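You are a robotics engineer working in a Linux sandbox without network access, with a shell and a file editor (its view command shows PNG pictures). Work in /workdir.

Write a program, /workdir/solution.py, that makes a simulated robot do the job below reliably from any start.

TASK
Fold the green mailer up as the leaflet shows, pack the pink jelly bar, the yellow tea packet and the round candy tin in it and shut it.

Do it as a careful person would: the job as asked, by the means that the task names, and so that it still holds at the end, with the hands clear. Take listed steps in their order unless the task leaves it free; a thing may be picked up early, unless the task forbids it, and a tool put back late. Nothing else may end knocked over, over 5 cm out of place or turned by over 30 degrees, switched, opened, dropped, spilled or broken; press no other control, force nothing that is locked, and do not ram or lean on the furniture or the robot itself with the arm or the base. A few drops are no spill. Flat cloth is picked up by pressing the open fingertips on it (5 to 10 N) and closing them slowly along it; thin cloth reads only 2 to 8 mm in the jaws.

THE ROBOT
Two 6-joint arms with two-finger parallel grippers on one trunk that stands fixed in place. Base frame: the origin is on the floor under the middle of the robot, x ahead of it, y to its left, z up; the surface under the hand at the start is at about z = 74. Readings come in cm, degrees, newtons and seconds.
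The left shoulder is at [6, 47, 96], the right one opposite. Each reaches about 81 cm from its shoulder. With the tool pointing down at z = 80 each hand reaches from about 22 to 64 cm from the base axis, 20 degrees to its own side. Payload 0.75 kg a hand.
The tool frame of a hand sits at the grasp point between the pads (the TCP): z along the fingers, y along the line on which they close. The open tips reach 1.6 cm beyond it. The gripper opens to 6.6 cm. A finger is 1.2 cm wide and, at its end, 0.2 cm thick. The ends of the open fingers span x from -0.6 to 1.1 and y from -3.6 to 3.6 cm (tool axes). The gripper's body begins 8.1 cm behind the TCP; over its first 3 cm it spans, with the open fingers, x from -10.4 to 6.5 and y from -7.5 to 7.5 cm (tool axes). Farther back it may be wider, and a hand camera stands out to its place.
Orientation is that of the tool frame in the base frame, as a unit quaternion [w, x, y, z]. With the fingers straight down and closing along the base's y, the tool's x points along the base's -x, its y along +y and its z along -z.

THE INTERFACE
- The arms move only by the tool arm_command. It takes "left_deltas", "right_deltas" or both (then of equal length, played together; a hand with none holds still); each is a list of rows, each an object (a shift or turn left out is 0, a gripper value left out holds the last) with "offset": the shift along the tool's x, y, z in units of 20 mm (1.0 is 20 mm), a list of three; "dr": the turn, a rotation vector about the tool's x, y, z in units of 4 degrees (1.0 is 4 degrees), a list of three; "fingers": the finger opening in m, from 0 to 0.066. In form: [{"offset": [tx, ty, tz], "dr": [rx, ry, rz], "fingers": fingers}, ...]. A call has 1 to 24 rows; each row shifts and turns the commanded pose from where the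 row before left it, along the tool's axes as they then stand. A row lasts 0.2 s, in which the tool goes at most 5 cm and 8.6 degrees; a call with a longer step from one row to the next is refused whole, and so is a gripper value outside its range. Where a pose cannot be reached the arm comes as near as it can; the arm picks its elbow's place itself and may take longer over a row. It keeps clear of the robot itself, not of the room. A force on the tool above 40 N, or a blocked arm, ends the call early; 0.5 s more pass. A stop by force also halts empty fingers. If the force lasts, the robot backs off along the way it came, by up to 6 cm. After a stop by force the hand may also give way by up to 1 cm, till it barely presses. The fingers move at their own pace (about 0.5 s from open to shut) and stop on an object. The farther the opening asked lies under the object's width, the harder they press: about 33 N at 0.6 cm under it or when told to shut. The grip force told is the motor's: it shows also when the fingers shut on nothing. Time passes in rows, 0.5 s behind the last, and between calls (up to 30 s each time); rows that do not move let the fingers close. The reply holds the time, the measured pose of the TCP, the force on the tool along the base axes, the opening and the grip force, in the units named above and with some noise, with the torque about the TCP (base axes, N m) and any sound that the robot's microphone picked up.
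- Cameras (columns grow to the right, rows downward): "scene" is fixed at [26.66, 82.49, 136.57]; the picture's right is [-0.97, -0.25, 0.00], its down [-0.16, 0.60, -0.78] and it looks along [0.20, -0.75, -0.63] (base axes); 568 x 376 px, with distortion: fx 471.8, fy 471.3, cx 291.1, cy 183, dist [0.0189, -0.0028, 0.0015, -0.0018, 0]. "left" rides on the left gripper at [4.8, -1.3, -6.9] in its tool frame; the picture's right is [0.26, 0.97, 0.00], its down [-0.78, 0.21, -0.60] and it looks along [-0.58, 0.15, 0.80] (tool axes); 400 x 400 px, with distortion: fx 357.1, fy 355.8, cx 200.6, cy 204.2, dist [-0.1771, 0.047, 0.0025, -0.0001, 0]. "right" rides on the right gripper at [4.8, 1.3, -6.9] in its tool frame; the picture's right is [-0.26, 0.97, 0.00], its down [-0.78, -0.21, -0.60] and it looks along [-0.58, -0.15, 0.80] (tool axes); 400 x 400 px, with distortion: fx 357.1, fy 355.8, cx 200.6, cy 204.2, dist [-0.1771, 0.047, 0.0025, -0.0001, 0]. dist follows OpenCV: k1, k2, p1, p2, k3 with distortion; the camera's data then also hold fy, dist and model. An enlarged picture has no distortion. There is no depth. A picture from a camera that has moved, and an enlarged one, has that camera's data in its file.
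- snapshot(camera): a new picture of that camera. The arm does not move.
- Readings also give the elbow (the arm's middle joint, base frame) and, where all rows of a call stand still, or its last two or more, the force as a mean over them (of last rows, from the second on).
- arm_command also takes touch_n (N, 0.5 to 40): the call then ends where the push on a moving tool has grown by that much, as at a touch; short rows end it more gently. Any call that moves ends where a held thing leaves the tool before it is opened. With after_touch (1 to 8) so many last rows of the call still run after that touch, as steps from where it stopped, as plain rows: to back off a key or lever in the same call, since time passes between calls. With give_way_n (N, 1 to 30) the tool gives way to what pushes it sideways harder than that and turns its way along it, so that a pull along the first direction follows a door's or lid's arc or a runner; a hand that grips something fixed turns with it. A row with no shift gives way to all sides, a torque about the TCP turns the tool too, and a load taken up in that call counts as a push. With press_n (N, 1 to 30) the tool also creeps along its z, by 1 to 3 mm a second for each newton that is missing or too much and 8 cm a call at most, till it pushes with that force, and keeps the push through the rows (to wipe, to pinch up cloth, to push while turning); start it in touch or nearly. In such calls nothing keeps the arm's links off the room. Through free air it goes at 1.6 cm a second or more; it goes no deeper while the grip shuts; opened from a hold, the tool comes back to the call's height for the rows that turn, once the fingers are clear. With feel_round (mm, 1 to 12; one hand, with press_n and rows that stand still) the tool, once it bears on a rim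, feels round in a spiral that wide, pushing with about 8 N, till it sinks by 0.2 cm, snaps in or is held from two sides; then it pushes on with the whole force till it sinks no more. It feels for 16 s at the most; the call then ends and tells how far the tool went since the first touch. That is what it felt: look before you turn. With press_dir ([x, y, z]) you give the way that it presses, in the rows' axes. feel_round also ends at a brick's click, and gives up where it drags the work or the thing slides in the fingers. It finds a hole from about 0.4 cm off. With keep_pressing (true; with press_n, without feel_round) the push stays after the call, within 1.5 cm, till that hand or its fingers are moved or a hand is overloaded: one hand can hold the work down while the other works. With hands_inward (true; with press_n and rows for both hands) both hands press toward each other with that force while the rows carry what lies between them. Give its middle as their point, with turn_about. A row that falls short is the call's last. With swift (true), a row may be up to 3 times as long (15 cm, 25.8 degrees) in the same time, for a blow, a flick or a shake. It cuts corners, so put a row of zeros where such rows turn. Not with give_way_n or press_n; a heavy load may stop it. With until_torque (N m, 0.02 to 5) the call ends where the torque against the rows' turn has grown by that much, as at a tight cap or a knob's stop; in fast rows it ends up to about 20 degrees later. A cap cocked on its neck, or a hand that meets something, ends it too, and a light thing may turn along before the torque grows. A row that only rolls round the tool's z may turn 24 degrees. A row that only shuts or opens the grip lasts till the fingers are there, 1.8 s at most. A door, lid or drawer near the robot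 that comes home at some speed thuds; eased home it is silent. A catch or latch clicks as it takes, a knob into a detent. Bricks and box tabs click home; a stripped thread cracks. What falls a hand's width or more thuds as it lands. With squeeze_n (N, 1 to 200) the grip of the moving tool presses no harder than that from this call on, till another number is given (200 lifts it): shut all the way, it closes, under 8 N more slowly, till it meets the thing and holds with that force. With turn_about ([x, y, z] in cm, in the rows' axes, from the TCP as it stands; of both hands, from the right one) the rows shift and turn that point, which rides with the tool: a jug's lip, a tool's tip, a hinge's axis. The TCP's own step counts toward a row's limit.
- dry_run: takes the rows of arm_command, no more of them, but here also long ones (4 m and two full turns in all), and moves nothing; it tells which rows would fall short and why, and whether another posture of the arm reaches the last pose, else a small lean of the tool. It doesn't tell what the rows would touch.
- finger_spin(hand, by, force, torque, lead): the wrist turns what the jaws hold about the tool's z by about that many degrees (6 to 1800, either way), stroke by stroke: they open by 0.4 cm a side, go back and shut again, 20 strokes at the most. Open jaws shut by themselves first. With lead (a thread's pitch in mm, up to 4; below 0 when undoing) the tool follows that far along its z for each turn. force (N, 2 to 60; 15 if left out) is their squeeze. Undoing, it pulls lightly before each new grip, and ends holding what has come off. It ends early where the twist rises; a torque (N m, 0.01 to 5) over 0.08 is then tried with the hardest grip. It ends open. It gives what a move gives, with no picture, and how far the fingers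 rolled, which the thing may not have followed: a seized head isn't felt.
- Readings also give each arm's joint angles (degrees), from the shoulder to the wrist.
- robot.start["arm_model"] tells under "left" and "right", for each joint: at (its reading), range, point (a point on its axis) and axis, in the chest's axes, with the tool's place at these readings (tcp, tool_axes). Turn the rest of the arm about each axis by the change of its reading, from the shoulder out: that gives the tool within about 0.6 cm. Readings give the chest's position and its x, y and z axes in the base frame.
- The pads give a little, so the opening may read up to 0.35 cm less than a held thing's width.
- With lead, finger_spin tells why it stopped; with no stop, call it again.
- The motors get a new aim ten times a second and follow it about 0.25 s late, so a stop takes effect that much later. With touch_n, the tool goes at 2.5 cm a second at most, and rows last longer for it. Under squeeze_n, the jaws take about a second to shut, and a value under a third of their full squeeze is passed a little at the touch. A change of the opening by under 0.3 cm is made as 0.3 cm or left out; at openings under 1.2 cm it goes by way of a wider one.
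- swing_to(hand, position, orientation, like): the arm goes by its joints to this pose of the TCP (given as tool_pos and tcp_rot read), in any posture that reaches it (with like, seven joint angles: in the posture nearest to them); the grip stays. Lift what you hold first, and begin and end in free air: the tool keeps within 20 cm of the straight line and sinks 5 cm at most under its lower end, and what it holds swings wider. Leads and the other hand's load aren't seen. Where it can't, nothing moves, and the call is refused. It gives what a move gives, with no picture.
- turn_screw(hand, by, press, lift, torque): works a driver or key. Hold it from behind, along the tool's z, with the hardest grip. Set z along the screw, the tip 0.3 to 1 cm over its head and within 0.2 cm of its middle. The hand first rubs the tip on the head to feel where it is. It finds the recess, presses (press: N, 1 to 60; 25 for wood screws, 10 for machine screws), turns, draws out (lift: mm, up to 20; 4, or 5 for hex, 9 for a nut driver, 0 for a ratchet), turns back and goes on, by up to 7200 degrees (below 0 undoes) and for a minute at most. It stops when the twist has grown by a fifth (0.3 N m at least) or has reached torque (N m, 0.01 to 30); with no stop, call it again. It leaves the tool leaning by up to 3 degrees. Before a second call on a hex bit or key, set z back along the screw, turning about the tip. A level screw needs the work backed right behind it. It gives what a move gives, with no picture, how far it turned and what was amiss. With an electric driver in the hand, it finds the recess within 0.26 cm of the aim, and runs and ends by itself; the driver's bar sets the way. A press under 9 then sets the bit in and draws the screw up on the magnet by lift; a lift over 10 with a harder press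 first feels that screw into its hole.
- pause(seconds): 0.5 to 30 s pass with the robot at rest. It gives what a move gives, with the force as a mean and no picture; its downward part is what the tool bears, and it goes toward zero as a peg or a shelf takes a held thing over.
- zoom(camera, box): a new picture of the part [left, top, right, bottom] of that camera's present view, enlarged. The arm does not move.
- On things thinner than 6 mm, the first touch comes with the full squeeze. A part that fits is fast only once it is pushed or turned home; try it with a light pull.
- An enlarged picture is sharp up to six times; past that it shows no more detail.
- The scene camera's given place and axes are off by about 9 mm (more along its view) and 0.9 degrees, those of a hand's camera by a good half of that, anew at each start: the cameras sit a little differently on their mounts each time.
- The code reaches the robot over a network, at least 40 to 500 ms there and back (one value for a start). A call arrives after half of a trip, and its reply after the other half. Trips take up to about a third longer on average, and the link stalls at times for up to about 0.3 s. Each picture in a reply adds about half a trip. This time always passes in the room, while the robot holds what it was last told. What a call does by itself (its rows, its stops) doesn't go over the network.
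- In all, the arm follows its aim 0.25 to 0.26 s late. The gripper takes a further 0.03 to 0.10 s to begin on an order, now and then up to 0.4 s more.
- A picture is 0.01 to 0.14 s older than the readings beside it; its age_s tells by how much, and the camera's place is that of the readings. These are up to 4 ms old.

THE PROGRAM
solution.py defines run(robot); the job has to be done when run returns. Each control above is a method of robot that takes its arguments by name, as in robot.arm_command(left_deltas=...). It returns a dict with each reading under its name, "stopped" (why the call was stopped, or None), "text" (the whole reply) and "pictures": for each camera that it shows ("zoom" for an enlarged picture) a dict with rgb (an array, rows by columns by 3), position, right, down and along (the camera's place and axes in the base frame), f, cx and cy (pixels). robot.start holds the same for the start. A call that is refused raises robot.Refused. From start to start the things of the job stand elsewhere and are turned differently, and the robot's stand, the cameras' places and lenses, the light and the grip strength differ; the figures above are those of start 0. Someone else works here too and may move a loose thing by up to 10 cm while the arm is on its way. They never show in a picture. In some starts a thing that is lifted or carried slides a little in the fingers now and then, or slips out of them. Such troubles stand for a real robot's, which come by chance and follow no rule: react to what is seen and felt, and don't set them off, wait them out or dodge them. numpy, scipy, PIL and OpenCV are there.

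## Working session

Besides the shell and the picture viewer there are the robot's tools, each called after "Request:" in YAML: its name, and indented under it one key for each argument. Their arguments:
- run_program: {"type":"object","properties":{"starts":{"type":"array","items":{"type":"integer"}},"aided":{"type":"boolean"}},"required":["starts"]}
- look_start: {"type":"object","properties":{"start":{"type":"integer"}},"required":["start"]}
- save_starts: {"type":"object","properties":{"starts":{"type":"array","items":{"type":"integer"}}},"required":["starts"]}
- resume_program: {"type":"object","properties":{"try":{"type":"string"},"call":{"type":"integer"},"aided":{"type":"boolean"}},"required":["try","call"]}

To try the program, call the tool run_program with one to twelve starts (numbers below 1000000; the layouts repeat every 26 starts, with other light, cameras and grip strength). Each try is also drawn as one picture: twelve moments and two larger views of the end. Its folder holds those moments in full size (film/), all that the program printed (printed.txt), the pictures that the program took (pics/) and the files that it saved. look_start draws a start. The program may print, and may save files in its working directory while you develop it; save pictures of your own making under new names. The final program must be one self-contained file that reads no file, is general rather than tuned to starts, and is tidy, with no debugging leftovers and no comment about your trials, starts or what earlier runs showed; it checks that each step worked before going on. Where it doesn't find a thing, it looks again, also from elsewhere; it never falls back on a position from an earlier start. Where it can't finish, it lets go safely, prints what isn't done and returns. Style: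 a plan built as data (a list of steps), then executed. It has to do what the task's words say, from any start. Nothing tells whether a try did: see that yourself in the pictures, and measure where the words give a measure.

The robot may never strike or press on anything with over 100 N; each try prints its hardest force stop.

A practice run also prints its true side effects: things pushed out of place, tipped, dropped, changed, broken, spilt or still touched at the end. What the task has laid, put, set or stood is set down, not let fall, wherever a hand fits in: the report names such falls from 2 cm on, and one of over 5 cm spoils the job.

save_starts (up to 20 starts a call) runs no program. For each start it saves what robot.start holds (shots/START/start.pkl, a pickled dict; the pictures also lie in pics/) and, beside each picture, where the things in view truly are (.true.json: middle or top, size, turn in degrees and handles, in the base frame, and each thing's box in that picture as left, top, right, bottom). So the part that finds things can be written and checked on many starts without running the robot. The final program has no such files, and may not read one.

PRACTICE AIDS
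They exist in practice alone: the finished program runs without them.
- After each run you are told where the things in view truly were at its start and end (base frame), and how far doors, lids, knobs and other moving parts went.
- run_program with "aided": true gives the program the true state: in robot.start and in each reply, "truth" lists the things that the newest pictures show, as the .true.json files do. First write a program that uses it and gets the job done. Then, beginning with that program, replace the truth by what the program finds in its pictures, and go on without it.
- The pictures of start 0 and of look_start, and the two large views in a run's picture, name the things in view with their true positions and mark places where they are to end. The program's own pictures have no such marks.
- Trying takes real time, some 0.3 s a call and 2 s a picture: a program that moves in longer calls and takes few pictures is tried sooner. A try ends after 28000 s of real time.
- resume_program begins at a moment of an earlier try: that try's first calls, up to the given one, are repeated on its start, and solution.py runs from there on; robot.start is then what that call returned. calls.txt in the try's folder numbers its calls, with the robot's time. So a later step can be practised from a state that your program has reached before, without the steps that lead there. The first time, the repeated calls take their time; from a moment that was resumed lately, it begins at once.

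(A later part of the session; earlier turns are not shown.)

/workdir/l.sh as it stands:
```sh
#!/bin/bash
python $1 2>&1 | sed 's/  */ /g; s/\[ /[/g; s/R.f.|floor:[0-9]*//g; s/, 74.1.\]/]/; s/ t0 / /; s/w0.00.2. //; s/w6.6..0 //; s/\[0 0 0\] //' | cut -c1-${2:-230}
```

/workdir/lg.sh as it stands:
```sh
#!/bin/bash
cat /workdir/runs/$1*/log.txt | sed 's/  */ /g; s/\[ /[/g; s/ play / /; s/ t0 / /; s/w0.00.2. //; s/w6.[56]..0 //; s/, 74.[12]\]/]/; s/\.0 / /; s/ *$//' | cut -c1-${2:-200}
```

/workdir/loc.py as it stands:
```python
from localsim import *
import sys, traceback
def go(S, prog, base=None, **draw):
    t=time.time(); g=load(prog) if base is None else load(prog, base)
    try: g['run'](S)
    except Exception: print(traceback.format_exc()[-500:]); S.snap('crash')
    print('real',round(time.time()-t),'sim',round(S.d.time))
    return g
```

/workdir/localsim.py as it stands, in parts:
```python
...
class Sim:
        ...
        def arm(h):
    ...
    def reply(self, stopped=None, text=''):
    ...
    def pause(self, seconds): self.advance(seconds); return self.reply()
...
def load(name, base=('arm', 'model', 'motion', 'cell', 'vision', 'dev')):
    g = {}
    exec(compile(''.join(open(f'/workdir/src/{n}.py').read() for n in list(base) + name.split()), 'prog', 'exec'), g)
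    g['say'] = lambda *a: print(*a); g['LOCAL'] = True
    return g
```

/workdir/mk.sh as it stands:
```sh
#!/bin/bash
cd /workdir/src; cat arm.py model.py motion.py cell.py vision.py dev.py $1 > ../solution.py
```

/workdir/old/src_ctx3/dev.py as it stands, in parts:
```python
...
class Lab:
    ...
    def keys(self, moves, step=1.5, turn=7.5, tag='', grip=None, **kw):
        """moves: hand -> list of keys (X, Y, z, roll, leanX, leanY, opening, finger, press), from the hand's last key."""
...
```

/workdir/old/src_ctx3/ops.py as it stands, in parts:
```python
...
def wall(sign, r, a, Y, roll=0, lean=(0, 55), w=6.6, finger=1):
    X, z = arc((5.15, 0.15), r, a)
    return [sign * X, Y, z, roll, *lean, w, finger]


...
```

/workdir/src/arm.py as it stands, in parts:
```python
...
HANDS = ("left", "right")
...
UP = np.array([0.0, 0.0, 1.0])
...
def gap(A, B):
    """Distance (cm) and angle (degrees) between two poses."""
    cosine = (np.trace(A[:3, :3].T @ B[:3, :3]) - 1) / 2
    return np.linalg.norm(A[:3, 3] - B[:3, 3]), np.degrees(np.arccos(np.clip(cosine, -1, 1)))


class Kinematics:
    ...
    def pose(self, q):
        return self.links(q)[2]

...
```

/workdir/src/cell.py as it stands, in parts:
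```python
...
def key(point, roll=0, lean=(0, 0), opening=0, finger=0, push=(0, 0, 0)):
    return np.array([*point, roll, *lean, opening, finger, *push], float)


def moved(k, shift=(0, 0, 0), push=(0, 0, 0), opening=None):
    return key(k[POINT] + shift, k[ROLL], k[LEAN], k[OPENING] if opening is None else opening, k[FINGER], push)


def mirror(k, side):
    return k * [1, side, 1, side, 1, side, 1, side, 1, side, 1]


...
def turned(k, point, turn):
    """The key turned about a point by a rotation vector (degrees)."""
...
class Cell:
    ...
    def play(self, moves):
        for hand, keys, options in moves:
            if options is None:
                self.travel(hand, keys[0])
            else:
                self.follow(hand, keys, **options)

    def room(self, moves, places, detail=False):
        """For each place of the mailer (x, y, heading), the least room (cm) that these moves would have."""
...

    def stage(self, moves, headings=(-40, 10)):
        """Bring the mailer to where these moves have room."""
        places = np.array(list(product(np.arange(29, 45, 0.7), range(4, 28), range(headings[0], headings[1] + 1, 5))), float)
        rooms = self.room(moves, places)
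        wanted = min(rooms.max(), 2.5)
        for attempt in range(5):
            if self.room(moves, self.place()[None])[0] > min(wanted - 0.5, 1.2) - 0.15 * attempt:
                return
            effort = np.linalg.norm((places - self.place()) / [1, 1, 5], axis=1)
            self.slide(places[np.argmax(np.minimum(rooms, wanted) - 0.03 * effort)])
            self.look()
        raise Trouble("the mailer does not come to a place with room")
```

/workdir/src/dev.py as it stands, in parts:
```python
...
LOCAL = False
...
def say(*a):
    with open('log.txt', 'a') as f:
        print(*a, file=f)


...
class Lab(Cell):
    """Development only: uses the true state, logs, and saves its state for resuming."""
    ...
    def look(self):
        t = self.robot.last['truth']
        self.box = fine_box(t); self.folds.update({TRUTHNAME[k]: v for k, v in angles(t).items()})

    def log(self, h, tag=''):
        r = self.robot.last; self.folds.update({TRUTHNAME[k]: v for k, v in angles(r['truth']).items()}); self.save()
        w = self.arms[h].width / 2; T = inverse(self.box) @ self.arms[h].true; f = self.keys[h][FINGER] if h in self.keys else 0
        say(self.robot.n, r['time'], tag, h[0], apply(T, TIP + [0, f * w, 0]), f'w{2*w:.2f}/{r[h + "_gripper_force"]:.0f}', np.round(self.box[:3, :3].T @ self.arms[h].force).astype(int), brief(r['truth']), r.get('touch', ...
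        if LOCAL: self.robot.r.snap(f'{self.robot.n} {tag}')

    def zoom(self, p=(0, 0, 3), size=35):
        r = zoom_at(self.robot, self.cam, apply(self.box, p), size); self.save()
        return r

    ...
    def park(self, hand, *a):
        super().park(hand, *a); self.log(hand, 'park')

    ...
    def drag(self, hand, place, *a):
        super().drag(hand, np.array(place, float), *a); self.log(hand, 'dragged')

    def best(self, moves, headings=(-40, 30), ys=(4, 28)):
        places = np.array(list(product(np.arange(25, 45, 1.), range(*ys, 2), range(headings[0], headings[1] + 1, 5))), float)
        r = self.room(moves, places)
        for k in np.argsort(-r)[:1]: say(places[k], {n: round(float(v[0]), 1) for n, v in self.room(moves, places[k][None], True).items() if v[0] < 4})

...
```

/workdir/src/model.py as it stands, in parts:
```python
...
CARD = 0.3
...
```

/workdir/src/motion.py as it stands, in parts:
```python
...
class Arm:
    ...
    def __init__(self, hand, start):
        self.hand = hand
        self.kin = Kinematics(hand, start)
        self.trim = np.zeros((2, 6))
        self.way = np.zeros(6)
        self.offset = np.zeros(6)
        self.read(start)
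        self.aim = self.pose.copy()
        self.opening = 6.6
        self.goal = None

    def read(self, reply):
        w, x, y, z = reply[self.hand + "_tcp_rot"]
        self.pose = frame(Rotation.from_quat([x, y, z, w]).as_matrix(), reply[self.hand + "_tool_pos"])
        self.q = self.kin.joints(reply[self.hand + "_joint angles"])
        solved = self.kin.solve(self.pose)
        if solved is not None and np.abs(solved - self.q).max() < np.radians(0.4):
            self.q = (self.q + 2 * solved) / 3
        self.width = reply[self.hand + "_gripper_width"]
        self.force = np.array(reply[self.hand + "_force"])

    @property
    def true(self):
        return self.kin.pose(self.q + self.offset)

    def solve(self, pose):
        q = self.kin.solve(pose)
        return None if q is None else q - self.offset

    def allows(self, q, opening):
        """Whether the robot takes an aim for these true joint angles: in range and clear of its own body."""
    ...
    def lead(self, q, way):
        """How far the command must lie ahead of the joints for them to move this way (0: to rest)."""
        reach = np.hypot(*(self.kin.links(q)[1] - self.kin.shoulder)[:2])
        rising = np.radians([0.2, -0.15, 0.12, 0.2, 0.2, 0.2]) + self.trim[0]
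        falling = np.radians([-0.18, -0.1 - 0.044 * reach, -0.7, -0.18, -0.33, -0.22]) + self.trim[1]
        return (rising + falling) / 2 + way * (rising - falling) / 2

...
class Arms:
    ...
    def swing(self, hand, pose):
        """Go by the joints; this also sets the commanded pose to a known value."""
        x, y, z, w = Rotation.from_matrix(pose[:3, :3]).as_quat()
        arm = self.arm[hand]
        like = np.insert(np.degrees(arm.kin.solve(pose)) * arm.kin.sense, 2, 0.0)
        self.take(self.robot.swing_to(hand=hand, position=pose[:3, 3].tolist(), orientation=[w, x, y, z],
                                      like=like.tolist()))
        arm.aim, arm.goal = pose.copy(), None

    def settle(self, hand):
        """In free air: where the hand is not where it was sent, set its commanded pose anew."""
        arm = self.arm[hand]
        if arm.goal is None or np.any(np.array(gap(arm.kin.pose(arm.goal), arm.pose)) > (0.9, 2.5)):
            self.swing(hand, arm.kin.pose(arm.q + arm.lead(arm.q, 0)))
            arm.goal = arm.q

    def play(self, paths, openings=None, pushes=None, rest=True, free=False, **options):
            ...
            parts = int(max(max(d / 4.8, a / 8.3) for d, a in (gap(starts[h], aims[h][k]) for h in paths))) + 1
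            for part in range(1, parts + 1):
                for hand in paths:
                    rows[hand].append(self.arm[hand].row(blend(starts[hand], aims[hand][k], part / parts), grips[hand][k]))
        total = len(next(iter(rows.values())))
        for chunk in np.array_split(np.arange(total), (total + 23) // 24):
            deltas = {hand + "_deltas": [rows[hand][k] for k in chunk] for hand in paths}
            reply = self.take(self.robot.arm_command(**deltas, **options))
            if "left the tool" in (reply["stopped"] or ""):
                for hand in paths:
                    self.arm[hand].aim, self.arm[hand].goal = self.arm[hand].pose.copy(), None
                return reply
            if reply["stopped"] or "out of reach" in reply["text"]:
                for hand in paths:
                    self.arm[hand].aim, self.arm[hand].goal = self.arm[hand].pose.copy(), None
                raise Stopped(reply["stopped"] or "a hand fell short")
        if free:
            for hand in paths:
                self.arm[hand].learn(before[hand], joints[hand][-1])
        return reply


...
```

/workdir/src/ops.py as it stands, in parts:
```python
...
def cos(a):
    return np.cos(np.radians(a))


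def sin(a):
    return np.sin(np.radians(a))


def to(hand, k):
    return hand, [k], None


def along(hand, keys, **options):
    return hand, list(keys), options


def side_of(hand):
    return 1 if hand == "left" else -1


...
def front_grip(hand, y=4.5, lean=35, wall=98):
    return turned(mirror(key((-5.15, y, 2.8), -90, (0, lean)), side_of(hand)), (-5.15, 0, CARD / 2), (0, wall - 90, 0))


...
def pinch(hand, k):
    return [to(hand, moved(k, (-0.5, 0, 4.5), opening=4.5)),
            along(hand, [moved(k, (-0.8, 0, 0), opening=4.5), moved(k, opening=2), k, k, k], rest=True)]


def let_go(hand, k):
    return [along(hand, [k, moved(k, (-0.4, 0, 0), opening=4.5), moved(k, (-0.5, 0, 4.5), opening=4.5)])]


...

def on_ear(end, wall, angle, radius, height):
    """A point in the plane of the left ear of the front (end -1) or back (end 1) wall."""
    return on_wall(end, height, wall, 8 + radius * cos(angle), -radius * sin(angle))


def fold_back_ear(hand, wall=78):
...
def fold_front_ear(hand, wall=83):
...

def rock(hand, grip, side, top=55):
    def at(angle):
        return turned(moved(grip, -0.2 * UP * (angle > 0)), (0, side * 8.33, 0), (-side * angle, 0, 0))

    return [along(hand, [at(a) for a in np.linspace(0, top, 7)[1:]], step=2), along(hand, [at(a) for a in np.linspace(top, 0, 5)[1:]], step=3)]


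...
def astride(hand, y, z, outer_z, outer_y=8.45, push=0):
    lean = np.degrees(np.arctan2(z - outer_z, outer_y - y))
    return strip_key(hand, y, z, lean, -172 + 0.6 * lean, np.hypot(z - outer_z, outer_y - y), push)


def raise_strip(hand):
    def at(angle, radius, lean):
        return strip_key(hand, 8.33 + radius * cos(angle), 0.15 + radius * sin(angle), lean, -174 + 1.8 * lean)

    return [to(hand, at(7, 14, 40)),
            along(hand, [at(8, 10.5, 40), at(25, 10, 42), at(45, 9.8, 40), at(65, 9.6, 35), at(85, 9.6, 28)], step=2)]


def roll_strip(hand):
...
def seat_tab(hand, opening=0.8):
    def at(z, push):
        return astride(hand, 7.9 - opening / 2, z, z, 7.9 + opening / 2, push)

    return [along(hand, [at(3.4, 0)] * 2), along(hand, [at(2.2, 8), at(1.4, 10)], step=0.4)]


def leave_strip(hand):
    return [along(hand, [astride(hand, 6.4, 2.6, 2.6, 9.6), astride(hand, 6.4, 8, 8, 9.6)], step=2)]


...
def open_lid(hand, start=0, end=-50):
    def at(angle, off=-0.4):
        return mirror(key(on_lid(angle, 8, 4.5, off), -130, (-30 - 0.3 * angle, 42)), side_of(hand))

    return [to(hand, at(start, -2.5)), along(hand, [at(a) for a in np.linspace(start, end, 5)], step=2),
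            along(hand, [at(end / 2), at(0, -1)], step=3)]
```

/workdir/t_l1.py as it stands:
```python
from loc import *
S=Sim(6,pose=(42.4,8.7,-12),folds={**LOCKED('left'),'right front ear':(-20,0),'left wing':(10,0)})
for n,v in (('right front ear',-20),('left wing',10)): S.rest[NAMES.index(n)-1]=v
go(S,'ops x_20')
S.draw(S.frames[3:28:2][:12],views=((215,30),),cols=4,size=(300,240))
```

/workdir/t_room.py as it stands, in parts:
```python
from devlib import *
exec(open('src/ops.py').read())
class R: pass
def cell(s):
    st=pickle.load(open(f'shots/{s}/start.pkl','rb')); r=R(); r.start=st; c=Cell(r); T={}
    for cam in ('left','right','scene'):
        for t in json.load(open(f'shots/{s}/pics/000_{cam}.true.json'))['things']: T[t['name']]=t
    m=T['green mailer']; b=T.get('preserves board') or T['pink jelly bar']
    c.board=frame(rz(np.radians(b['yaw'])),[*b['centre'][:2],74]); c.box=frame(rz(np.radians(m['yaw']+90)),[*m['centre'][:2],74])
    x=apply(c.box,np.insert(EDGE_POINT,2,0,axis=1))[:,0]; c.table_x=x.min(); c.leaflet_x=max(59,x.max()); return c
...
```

```bash
cd /workdir && python - <<'E'
p='src/cell.py'; s=open(p).read()
i=s.index('    def stage(')
s=s[:i]+'''    def spot(self, moves, enough=3.0):
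        """A place near the mailer's present one where these moves have room."""
        here = self.place()
        places = np.array(list(product(np.arange(26, 49, 2.0), np.arange(0, 30, 3.0), range(-50, 51, 10))))
        for fine in (False, True):
            places = np.vstack([here, places])
            effort = np.linalg.norm((places - here) / [1, 1, 4], axis=1)
            worth = np.minimum(self.room(moves, places), enough) - 0.03 * effort
            best = places[np.argsort(-worth)[:4]]
            places = (best[:, None] + list(product((-1, 0, 1), (-1.5, 0, 1.5), (-5, 0, 5)))).reshape(-1, 3)
        return best[0]

    def bring(self, hand, moves, followed=False):
        """With the hand that grips it, bring the mailer to where these moves have room."""
        place = self.spot([to(h, self.keys[h]) for h in (HANDS if followed else [hand])] + moves)
        if np.any(place != self.place()):
            self.drag(hand, place, followed)
        self.look()
'''
open(p,'w').write(s)
p='src/dev.py'; s=open(p).read()
i=s.index('    def best(')
s=s[:i]+'''    def spot(self, moves, *a):
        p = super().spot(moves, *a)
        say('spot', p, {n: round(float(v[0]), 1) for n, v in self.room(moves, p[None], True).items() if v[0] < 2.5})
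        return p
'''
open(p,'w').write(s)
E
cat > src/x_20.py <<'E'
def run(robot):
    c = Lab(robot, 6, ('046_start6', 132)); c.look()
    G = moved(front_grip('left', 2.5, 40, 89), 0.8 * UP)
    c.play(pinch('left', G))
    M = open_lid('right'); c.bring('left', M); c.play(M); c.park('right'); c.look()
    M = fold_back_ear('right', 89) + fold_front_ear('right', 89); c.bring('left', M); c.play(M); c.park('right'); c.look()
    M = rock('left', G, -1); c.bring('left', M); c.play(M); c.look(); c.zoom()
    M = raise_strip('right'); c.bring('left', M); c.play(M)
    M = roll_strip('right'); c.bring('left', M + seat_tab('right') + leave_strip('right'), True); c.play(M)
    for opening in (0.8, 0.7, 0.85):
        c.play(seat_tab('right', opening))
        if 'click' in c.arms.text: break
        c.play([along('right', [astride('right', 7.2, 2, 2, 8.6), astride('right', 7.2, 3.4, 3.4, 8.6)])])
    c.play(leave_strip('right')); c.park('right'); c.look()
    c.play(let_go('left', G)); c.park('left')
    if not LOCAL: c.zoom(); r = c.robot.pause(seconds=1); c.log('left')
E
cat > f.sh <<'E'
#!/bin/bash
# drop locked-side angles and their contacts from a log
sed -E 's/ (l|r)(iw|wt|ow|be|fe)=(8[0-9]|9[0-9]|10[0-2]) l\1//; s/ (bw|fw)=(88|89|90)//g; s/ [lr]?[a-z]* ?[a-z]*\|[lr](inner|top|outer):[0-9]\b//g' | sed -E "s/ $1(iw|wt|ow|be|fe)=[0-9]+//g; s/ \|[a-z]+ *//; s/ play / /"
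E
chmod +x f.sh; ./l.sh t_l1.py 300 | ./f.sh l | sed 's/ llw=10//; s/ rfe=-20//'
```

```text
5 12.5 to l [-5.74 2.51 8.08] w4.50/0 [42.4, 8.7] -102.0w=10 lback ear|linner lfront ear|linner 
6 17.2 l [-5.2 2.5 3.6] w0.31/2 [-4 0 0] [42.4, 8.7] -102.0w=10 L.f1|front:4 lback ear|linner lfront ear|linner 
spot [42. 10.5 -20. ] {}
7 19.6 dragged l [-5. 2.51 3.61] w0.31/2 [-4 0 0] [42.25, 10.47] -109.5w=10 L.f1|front:4 lback ear|linner lfront ear|linner 
9 26.8 to r [2.65 -4.52 13.93] [42.23, 10.48] -109.5w=10 L.f1|front:4 lback ear|linner lfront ear|linner 
10 28.8 r [10.93 -4.36 11.65] [-1 0 1] [42.24, 10.47] -109.4 bw=83w=10 l=-40 L.f1|front:4 R.f0|lid:1 R.f1|lid lfront ear|linner 
11 30.4 r [4.13 -4.5 13.95] [42.24, 10.47] -109.5w=10 l=-25 L.f1|front:4 R.f0|lid R.f1|lid lfront ear|linner 
12 35.9 park r [-0.16 -42.99 24.23] [42.24, 10.47] -109.5w=10 l=-25 L.f1|front:4 lback ear|linner lfront ear|linner 
spot [43. 12. 0.] {'right-reach': 2.2, 'right-pitch': 2.3, 'right-leaflet': 2.3}
13 38.7 dragged l [-5.25 2.48 3.6 ] w0.31/2 [-4 0 0] [42.95, 11.97] -90.2w=10 l=-25 L.f1|front:4 lback ear|linner lfront ear|linner 
14 42.9 to r [7.49 -13.05 1.35] [42.95, 11.97] -90.1w=10 l=-25 L.f1|front:4 lback ear|linner lfront ear|linner 
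15 45.3 r [1.96 -8.8 1.38] [0 -1 0] [42.95, 11.97] -90.1w=10 l=-25 rbe=85 L.f1|front:4 R.f0|rback ear:1 R.f1|rback ear:2 lback ear|linner lfront ear|linner 
16 46.9 r [2.57 -5.57 1.35] [-1 -1 0] [42.98, 11.99] -89.9w=10 l=-25 rbe=142 L.f1|front:4 R.f0|rback ear:1 R.f1|rback ear:1 lback ear|linner lfront ear|linner 
17 48.0 r [3.25 -4.95 1.34] [-1 -1 0] [42.99, 12.0] -89.8w=10 l=-25 rbe=156 L.f1|front:4 R.f0|rback ear:1 lback ear|linner lfront ear|linner 
18 49.8 r [0.19 -10.34 1.52] [43.0, 12.0] -89.8w=10 l=-25 rbe=85 L.f1|front:4 R.f0|rback ear:2 R.f1|rback ear lback ear|linner lfront ear|linner 
19 52.8 to r [-9.78 -10.45 1.86] [43.0, 12.0] -89.8w=10 l=-25 rbe=85 L.f1|front:4 lback ear|linner lfront ear|linner 
20 55.6 r [-2.16 -8.67 1.9 ] [-1 -1 0] [43.09, 12.06] -89.2w=10 l=-25 rbe=85 rfe=88 L.f1|front:4 R.f0|rfront ear:2 R.f1|rfront ear:4 lback ear|linner lfront ear|linner 
21 57.2 r [-2.58 -5.9 1.9 ] [0 -1 0] [43.08, 12.05] -89.3w=10 l=-25 rbe=85 rfe=138 L.f1|front:4 R.f0|rfront ear:1 R.f1|rfront ear:3 lback ear|linner lfront ear|linner 
22 58.3 r [-3.05 -5.45 1.92] [1 -1 0] [43.04, 12.02] -89.6w=10 l=-25 rbe=85 rfe=149 L.f1|front:4 R.f0|rfront ear:2 R.f1|rfront ear lback ear|linner lfront ear|linner 
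23 59.9 r [-1.28 -10.25 2.01] [43.03, 12.01] -89.7w=10 l=-25 rbe=85 rfe=81 L.f1|front:4 R.f0|rfront ear:1 R.f1|rfront ear:1 lback ear|linner lfront ear|linner 
24 64.3 park r [-15.1 -41.98 24.23] [43.03, 12.01] -89.7w=10 l=-25 rbe=85 rfe=81 L.f1|front:4 lback ear|linner lfront ear|linner 
spot [42. 12. -5.] {}
25 66.5 dragged l [-5.01 2.54 3.61] w0.31/2 [-4 0 0] [42.24, 12.07] -94.5w=10 l=-25 rbe=85 rfe=81 L.f1|front:4 lback ear|linner lfront ear|linner 
26 69.7 l [-5.09 -5.14 10.97] w0.31/2 [-4 0 0] [42.07, 8.33, 80.92] -93.9 t54w=10 l=-25 rbe=85 rfe=84 row=54 L.f1|front:4 lback ear|linner lfront ear|linner 
27 72.4 l [-5.34 2.45 3.62] w0.31/2 [-4 0 0] [42.06, 12.0] -94.9w=10 l=-25 rbe=85 rfe=81 row=24 L.f1|front:4 lback ear|linner 
spot [39. 18. 0.] {}
29 75.2 dragged l [-4.92 2.4 3.69] w0.31/2 [-4 0 0] [39.3, 17.9, 74.2] -89.9w=10 l=-25 rbe=85 rfe=81 row=24 L.f1|front:4 lback ear|linner lfront ear|linner 
31 82.2 to r [-0.6 -22.23 1.85] [39.29, 17.92] -89.9w=10 l=-25 rbe=85 rfe=81 row=24 L.f1|front:4 lback ear|linner lfront ear|linner 
32 85.0 r [-0.41 -9.24 9.8 ] [0 -1 0] [39.29, 17.93] -89.9w=10 l=-25 rbe=89 rfe=89 riw=6 row=83 rwt=8 L.f1|front:4 R.f0|rinner R.f1|rinner lback ear|linner lfront ear|linner 
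spot [36. 7.5 0. ] {}
33 88.5 dragged l [-5.12 2.58 3.6 ] w0.31/2 [-4 0 0] [36.09, 7.61] -89.7w=10 l=-25 rbe=89 rfe=89 riw=6 row=83 rwt=7 L.f1|front:4 R.f0|rinner lback ear|linner lfront ear|linner 
34 92.1 r [-0.62 -4.46 6.19] w4.47/2 [0 -4 4] [36.12, 7.61] -89.7w=10 l=-25 rbe=90 rfe=90 riw=11 row=90 rwt=79 L.f1|front:4 R.f0|rinner:2 R.f0|router:5 R.f1|rinner:3 lback ear|linner lfront ear|linner 
35 94.3 r [-0.41 -6.24 3.4 ] w2.20/3 [-1 -1 3] [36.36, 7.76] -89.1w=10 l=-25 rbe=90 rfe=90 riw=40 row=90 rwt=114 L.f1|front:5 R.f0|router:9 R.f1|rinner:6 lback ear|linner rfront ear|router:
36 95.7 r [-0.59 -7.16 3.34] w1.36/8 [-1 -1 0] [36.3, 7.68] -89.4w=10 l=-25 rbe=90 rfe=90 riw=67 row=90 rwt=106 L.f1|front:4 R.f0|router:16 R.f1|rinner:16 floor|rinner:10 lback ear|linner lfront ear|linner r
37 96.9 r [-0.63 -7.49 3.34] w1.03/12 [-1 -1 0] [36.3, 7.66] -89.5w=10 l=-25 rbe=90 rfe=90 riw=78 row=90 rwt=103 L.f1|front:4 R.f0|router:18 R.f1|rinner:16 floor|rinner:12 lback ear|linner lfront ear|linner
38 99.0 r [-0.64 -7.58 1.04] w1.00/11 [1 0 7] [36.28, 7.59] -90.2w=10 l=-25 rbe=89 rfe=89 riw=78 row=89 rwt=103 L.f1|front:4 R.f0|router:15 R.f1|rinner:14 floor|rinner:10 rback ear|router
39 100.8 r [-0.61 -6.37 8.03] w3.20/0 [36.2, 7.57] -89.9w=10 l=-25 rbe=90 rfe=90 riw=77 row=90 rwt=102 L.f1|front:4 R.f0|router:9 R.f1|rinner:9 lback ear|linner lfront ear|linner rback ear|router rfront ear|rinn
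41 108.4 park r [-8.56 -40.85 24.22] [36.18, 7.56] -89.9w=10 l=-25 rbe=90 rfe=90 riw=77 row=90 rwt=102 L.f1|front:4 lback ear|linner lfront ear|linner rback ear|rinner rfront ear|rinner 
42 110.8 l [-5.69 2.49 8.11] w4.50/0 [36.19, 7.55] -89.9w=10 l=-25 rbe=90 rfe=90 riw=77 row=90 rwt=102 L.f0|front:33 L.f1|front:33 lback ear|linner lfront ear|linner rfront ear|rinner 
43 116.5 park l [-12.31 44.47 20.23] [36.22, 7.57] -90.1w=10 l=-25 rbe=90 rfe=90 riw=77 row=90 rwt=102 lback ear|linner lfront ear|linner rfront ear|rinner 
real 27 sim 116
```

```bash
cd /workdir && ./mk.sh "ops.py x_20.py"
```

```text
(no output)
```

Request:
resume_program:
  try: "046_start6"
  call: 132
  aided: true

```text
start 6: the program ran to its end; ended at 437 s after 47 calls; force stops 0; side effects: none; picture: runs/047_start6/film.png
truly, at the start (base frame, cm): green mailer middle [32.1, 3.1, 74.1], turned -98.0 degrees; pink jelly bar middle [38.9, -23.8, 75.8], turned -78.0 degrees; green mailer inside top [32.5, 3.0, 74.3], turned -98.0 degrees; yellow tea packet middle [46.3, -22.3, 75.8], turned -78.0 degrees; round candy tin middle [30.6, -25.5, 75.8], turned -78.0 degrees; preserves board middle [38.3, -24.0, 74.4], turned -78.0 degrees; green mailer back wall middle [40.1, 2.0, 74.1], turned to -0.0 degrees (shut 90.0, open 0.0); green mailer left back ear middle [41.3, 12.1, 74.1], turned to 0.0 degrees (shut 90.0, open 0.0); green mailer front wall middle [24.2, 4.2, 74.1], turned to -0.0 degrees (shut 90.0, open 0.0); green mailer left outer wall middle [33.6, 14.2, 74.1], turned to -0.0 degrees (shut 90.0, open 0.0); green mailer right inner wall middle [29.7, -14.4, 74.1], turned to -0.0 degrees (shut 90.0, open 0.0); green mailer right back ear middle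 [38.5, -8.1, 74.1], turned to 0.0 degrees (shut 90.0, open 0.0); green mailer right outer wall middle [30.6, -8.1, 74.1], turned to -0.0 degrees (shut 90.0, open 0.0); green mailer lid middle [47.9, 0.9, 74.1], turned to -0.0 degrees (shut 90.0, open 0.0); green mailer left wall top middle [34.1, 17.4, 74.1], turned to -0.0 degrees (shut 90.0, open 0.0); green mailer left front ear middle [25.7, 14.3, 74.1], turned to -0.0 degrees (shut 90.0, open 0.0)
truly, at the end (base frame, cm): green mailer middle [37.1, 7.1, 74.1], turned -90.0 degrees; pink jelly bar middle [38.9, -23.8, 75.8], turned -78.0 degrees; green mailer inside top [37.5, 7.1, 74.3], turned -90.0 degrees; yellow tea packet middle [46.3, -22.3, 75.8], turned -78.0 degrees; round candy tin middle [30.6, -25.5, 75.8], turned -78.0 degrees; preserves board middle [38.3, -24.0, 74.4], turned -78.0 degrees; green mailer right inner wall middle [37.1, -9.4, 77.7], turned to -0.3 degrees (shut 90.0, open 0.0); green mailer right wall top middle [37.1, -7.2, 75.4], turned to 37.2 degrees (shut 90.0, open 0.0); green mailer right lid wing middle [43.8, -2.2, 84.8], turned to 0.1 degrees (shut 90.0, open 0.0); green mailer right front ear middle [34.0, -1.7, 77.0], turned to 71.0 degrees (shut 90.0, open 0.0); green mailer right outer wall middle [37.1, -4.1, 74.7], turned to 9.9 degrees (shut 90.0, open 0.0); green mailer right back ear middle [40.2, -1.4, 77.0], turned to 77.3 degrees (shut 90.0, open 0.0); green mailer tuck flap middle [45.8, 7.1, 92.0], turned to 0.0 degrees (shut 90.0, open 0.0); green mailer left lid wing middle [43.4, 16.3, 84.9], turned to 10.2 degrees (shut 90.0, open 0.0); green mailer left wall top middle [37.1, 15.1, 80.0], turned to 79.5 degrees (shut 90.0, open 0.0); green mailer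 left front ear middle [34.1, 15.1, 77.0], turned to 89.4 degrees (shut 90.0, open 0.0)
truly, parts that move: green mailer back wall turns from 90 (shut) to 0 (open) degrees: -0 at the start, -0 to 89.2 on the way, 88.1 at the end; green mailer left back ear turns from 90 (shut) to 0 (open) degrees: 0 at the start, 0 to 90 on the way, 89.4 at the end; green mailer front wall turns from 90 (shut) to 0 (open) degrees: -0 at the start, -0 to 90.2 on the way, 88.1 at the end; green mailer left outer wall turns from 90 (shut) to 0 (open) degrees: -0 at the start, -0 to 90.4 on the way, 89.6 at the end; green mailer right inner wall turns from 90 (shut) to 0 (open) degrees: -0 at the start, -0.3 to 10.8 on the way, -0.3 at the end; green mailer right back ear turns from 90 (shut) to 0 (open) degrees: 0 at the start, 0 to 152.8 on the way, 77.3 at the end; green mailer right outer wall turns from 90 (shut) to 0 (open) degrees: -0 at the start, -0 to 30.6 on the way, 9.9 at the end; green mailer lid turns from 90 (shut) to 0 (open) degrees: -0 at the start, -34.1 to 0.6 on the way, -13.8 at the end
```

```bash
cd /workdir; tail -5 runs/047*/printed.txt; ./lg.sh 047 220 | ./f.sh l | sed 's/ llw=10//; s/ rfe=-20//' | grep -v ' park ' | head -30
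```

```text
133 325.7 to l [-5.35 2.39 9.27] w4.47/0 [-8 4 1] [42.4, 8.7] -102w=10
134 329.1 l [-4.63 2.23 4.63] w0.23/33 [-9 2 2] [43.3, 8.5] -102 t1w=10
spot [44. 10.5 -15. ] {}
135 331.2 dragged l [-4.78 2.28 4.67] w0.23/33 [-10 0 3] [44.9, 10.4, 74.3] -105 t1w=10
136 336.9 to r [2.27 -4.69 13.9 ] [-3 -10 2] [45.0, 10.4, 74.4] -105 t1w=10
137 338.8 r [10.46 -4.39 11.57] [-13 -16 3] [45.0, 10.4] -104 t1 bw=82 fw=87w=10 l=-34
138 340.4 r [4.2 -4.61 13.29] [6 18 -8] [45.1, 10.4] -104 fw=87w=10 l=-14
spot [43. 12. 0.] {'right-reach': 2.2, 'right-pitch': 2.5, 'right-leaflet': 2.3}
140 348.5 dragged l [-4.66 2.14 4.62] w0.23/33 [1 1 1] [44.0, 11.8] -91 t1w=10 l=-14
141 352.8 to r [7.48 -13.24 1.2 ] [-9 -5 2] [43.9, 11.8] -91 t1 l=-14
142 355.1 r [1.95 -9.03 1.01] [12 11 -11] [43.7, 11.8, 74.3] -91 t1 l=-14 rbe=73
143 356.6 r [2.46 -5.57 1.24] [-11 -16 6] [43.9, 11.9, 74.4] -90 t2 l=-14 rbe=137
144 357.5 r [3.05 -4.86 1.18] [-14 -16 6] [43.9, 11.9, 74.4] -90 t2 l=-14 rbe=153
145 359.4 r [0. -10.43 1.13] [12 11 -11] [43.9, 11.9] -90 l=-14 rbe=77
146 362.4 to r [-9.86 -10.46 1.98] [-2 -6 1] [43.9, 11.9] -90w=10 l=-14 rbe=77
147 365.1 r [-2.03 -8.83 1.68] [-14 -14 4] [43.9, 11.9] -90 l=-14 rbe=77
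148 366.7 r [-2.56 -6.04 1.74] [-11 -15 5] [43.9, 11.9] -90 l=-14 rbe=77
149 367.6 r [-3.21 -5.67 1.53] [16 17 -9] [43.9, 11.9] -90 l=-14 rbe=77
150 369 r [-1.51 -10.18 1.62] [15 15 -8] [43.9, 11.9] -90.0 l=-14 rbe=77
spot [44. 13.5 -5. ] {}
152 375.7 dragged l [-4.64 2.25 4.72] w0.23/33 [-1 1 1] [45.0, 13.5, 74.3] -95 t1w=10 l=-14 rbe=77
153 378.8 l [-4.83 -5.16 12.04] w0.25/33 [-14 16 -1] [45.4, 9.7, 81.2] -93 t43 bw=87 fw=86w=10 l=-14 rbe=78 row=31
154 381.1 l [-4.61 1.92 5.24] w0.25/33 [0 -3 8] [45.9, 12.4, 75.2] -95 t7w=10 l=-14 rbe=77 row=15
spot [39. 18. 0.] {}
156 384.6 dragged l [-4.33 1.67 4.91] w0.23/33 [5 -2 2] [40.4, 17.0, 74.9] -91 t4w=10 l=-14 rbe=77 row=15
158 391.4 to r [-0.54 -22.07 1.83] [-3 -4 2] [40.3, 17.1, 74.7] -90 t3w=10 l=-14 rbe=77 riw=1 row=15
159 394.1 r [-0.68 -9.51 9.6 ] [-11 -17 1] [40.4, 17.4, 74.5] -90 t2 bw=87 fw=85 l=-14 rbe=78 riw=11 row=28
spot [36. 7.5 0. ] {}
160 397.3 dragged l [-4.71 2.11 4.72] w0.23/33 [-5 7 3] [36.9, 7.0, 74.4] -90 t2w=10 l=-14 rbe=77 row=14
161 400.8 r [-0.84 -4.27 6.01] w4.47/0 [-9 -13 4] [36.9, 6.9, 74.4] -90 t2w=10 l=-14 rbe=77 row=14
```

```bash
cd /workdir
python - <<'E'
p='src/motion.py'; s=open(p).read()
s=s.replace("        self.goal = None\n\n    def read","        self.goal = None\n        self.unsure = True\n\n    def read")
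s=s.replace("arm.aim, arm.goal = pose.copy(), None\n\n    def settle","arm.aim, arm.goal, arm.unsure = pose.copy(), None, False\n\n    def settle")
s=s.replace("if arm.goal is None or np.any(np.array(gap(arm.kin.pose(arm.goal), arm.pose)) > (0.9, 2.5)):","if arm.unsure or arm.goal is not None and np.any(np.array(gap(arm.kin.pose(arm.goal), arm.pose)) > (0.8, 2.5)):")
s=s.replace('''            if "left the tool" in (reply["stopped"] or ""):
                for hand in paths:
                    self.arm[hand].aim, self.arm[hand].goal = self.arm[hand].pose.copy(), None
                return reply
            if reply["stopped"] or "out of reach" in reply["text"]:
                for hand in paths:
                    self.arm[hand].aim, self.arm[hand].goal = self.arm[hand].pose.copy(), None
                raise''','''            if reply["stopped"] or "out of reach" in reply["text"]:
                slipped = "left the tool" in (reply["stopped"] or "")
                for hand in paths if slipped else HANDS:
                    self.arm[hand].lose()
                if slipped:
                    return reply
                raise''')
s=s.replace('''    @property
    def true(self):''','''    def lose(self):
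        """After a stop the commanded pose is only roughly known."""
        self.aim, self.goal, self.unsure = self.kin.pose(self.q + self.lead(self.q, 0) / 2), None, True

    @property
    def true(self):''')
open(p,'w').write(s)
p='src/ops.py'; s=open(p).read()
i=s.index('def on_ear'); j=s.index('def rock')
s=s[:i]+'''def fold_ear(hand, end, wall, start=0, squeeze=0.9):
    """Sweep an ear of the front (end -1) or back (end 1) wall inward, and squeeze it against that wall."""
    def at(angle, radius, height, lean, opening=0):
        point = 5.15 - radius * sin(angle) + 0.2 * cos(angle), 8 + radius * cos(angle) + 0.6 * sin(angle), height
        k = key(np.multiply(point, (end, 1, 1)), -90, (0, lean), opening, -end)
        return mirror(turned(k, (end * 5.15, 0, CARD / 2), (0, end * (90 - wall), 0)), side_of(hand))

    def backed(angle, radius, height, lean, behind):
        return at(angle, radius, height, lean, radius * sin(angle) - 0.2 * cos(angle) + 0.15 + behind)

    flat = 180 - np.degrees(np.arcsin((squeeze - 0.35) / 2.8))
    return [to(hand, at(start - 28, 5.4, 1.8, 42)),
            along(hand, [at(a, 3.3, 1.8, 42) for a in np.linspace(start - 24, 68, 4)], step=1.2),
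            along(hand, [backed(72, 3.3, 1.8, 44, 1.2), backed(100, 3.2, 2.0, 48, 0.9), backed(125, 3.1, 2.3, 52, 0.5)], step=1.2),
            along(hand, [backed(150, 2.9, 2.7, 56, 0.1)] + [backed(flat, 2.8, 2.8, 57, 0)] * 3, step=1.2),
            along(hand, [backed(140, 3.0, 2.6, 55, 0.8), backed(100, 3.3, 2.2, 50, 1.2), backed(65, 4.8, 2.2, 46, 1.2)], step=2)]


'''+s[j:]
open(p,'w').write(s)
E
cat > t_l3.py <<'E'
from loc import *
g=load('ops'); print(g['fold_ear']('left',1,90)[3][1][-1], g['key_pose'](g['fold_ear']('left',1,90)[3][1][-1])[:3,3])
print(g['fold_ear']('right',-1,90)[3][1][-1], g['key_pose'](g['fold_ear']('right',-1,90)[3][1][-1])[:3,3])
E
python t_l3.py
```

```text
[ 4.40389637e+00  5.37240636e+00  2.80000000e+00 -9.00000000e+01
  6.79647076e-08  5.70000000e+01  8.96103627e-01 -1.00000000e+00
  0.00000000e+00  0.00000000e+00  0.00000000e+00] [4.85194819 6.72908021 3.97912512]
[-4.40389637e+00 -5.37240636e+00  2.80000000e+00  9.00000000e+01
  6.79647076e-08 -5.70000000e+01  8.96103627e-01 -1.00000000e+00
  0.00000000e+00 -0.00000000e+00  0.00000000e+00] [-4.85194818 -6.72908021  3.97912512]
```

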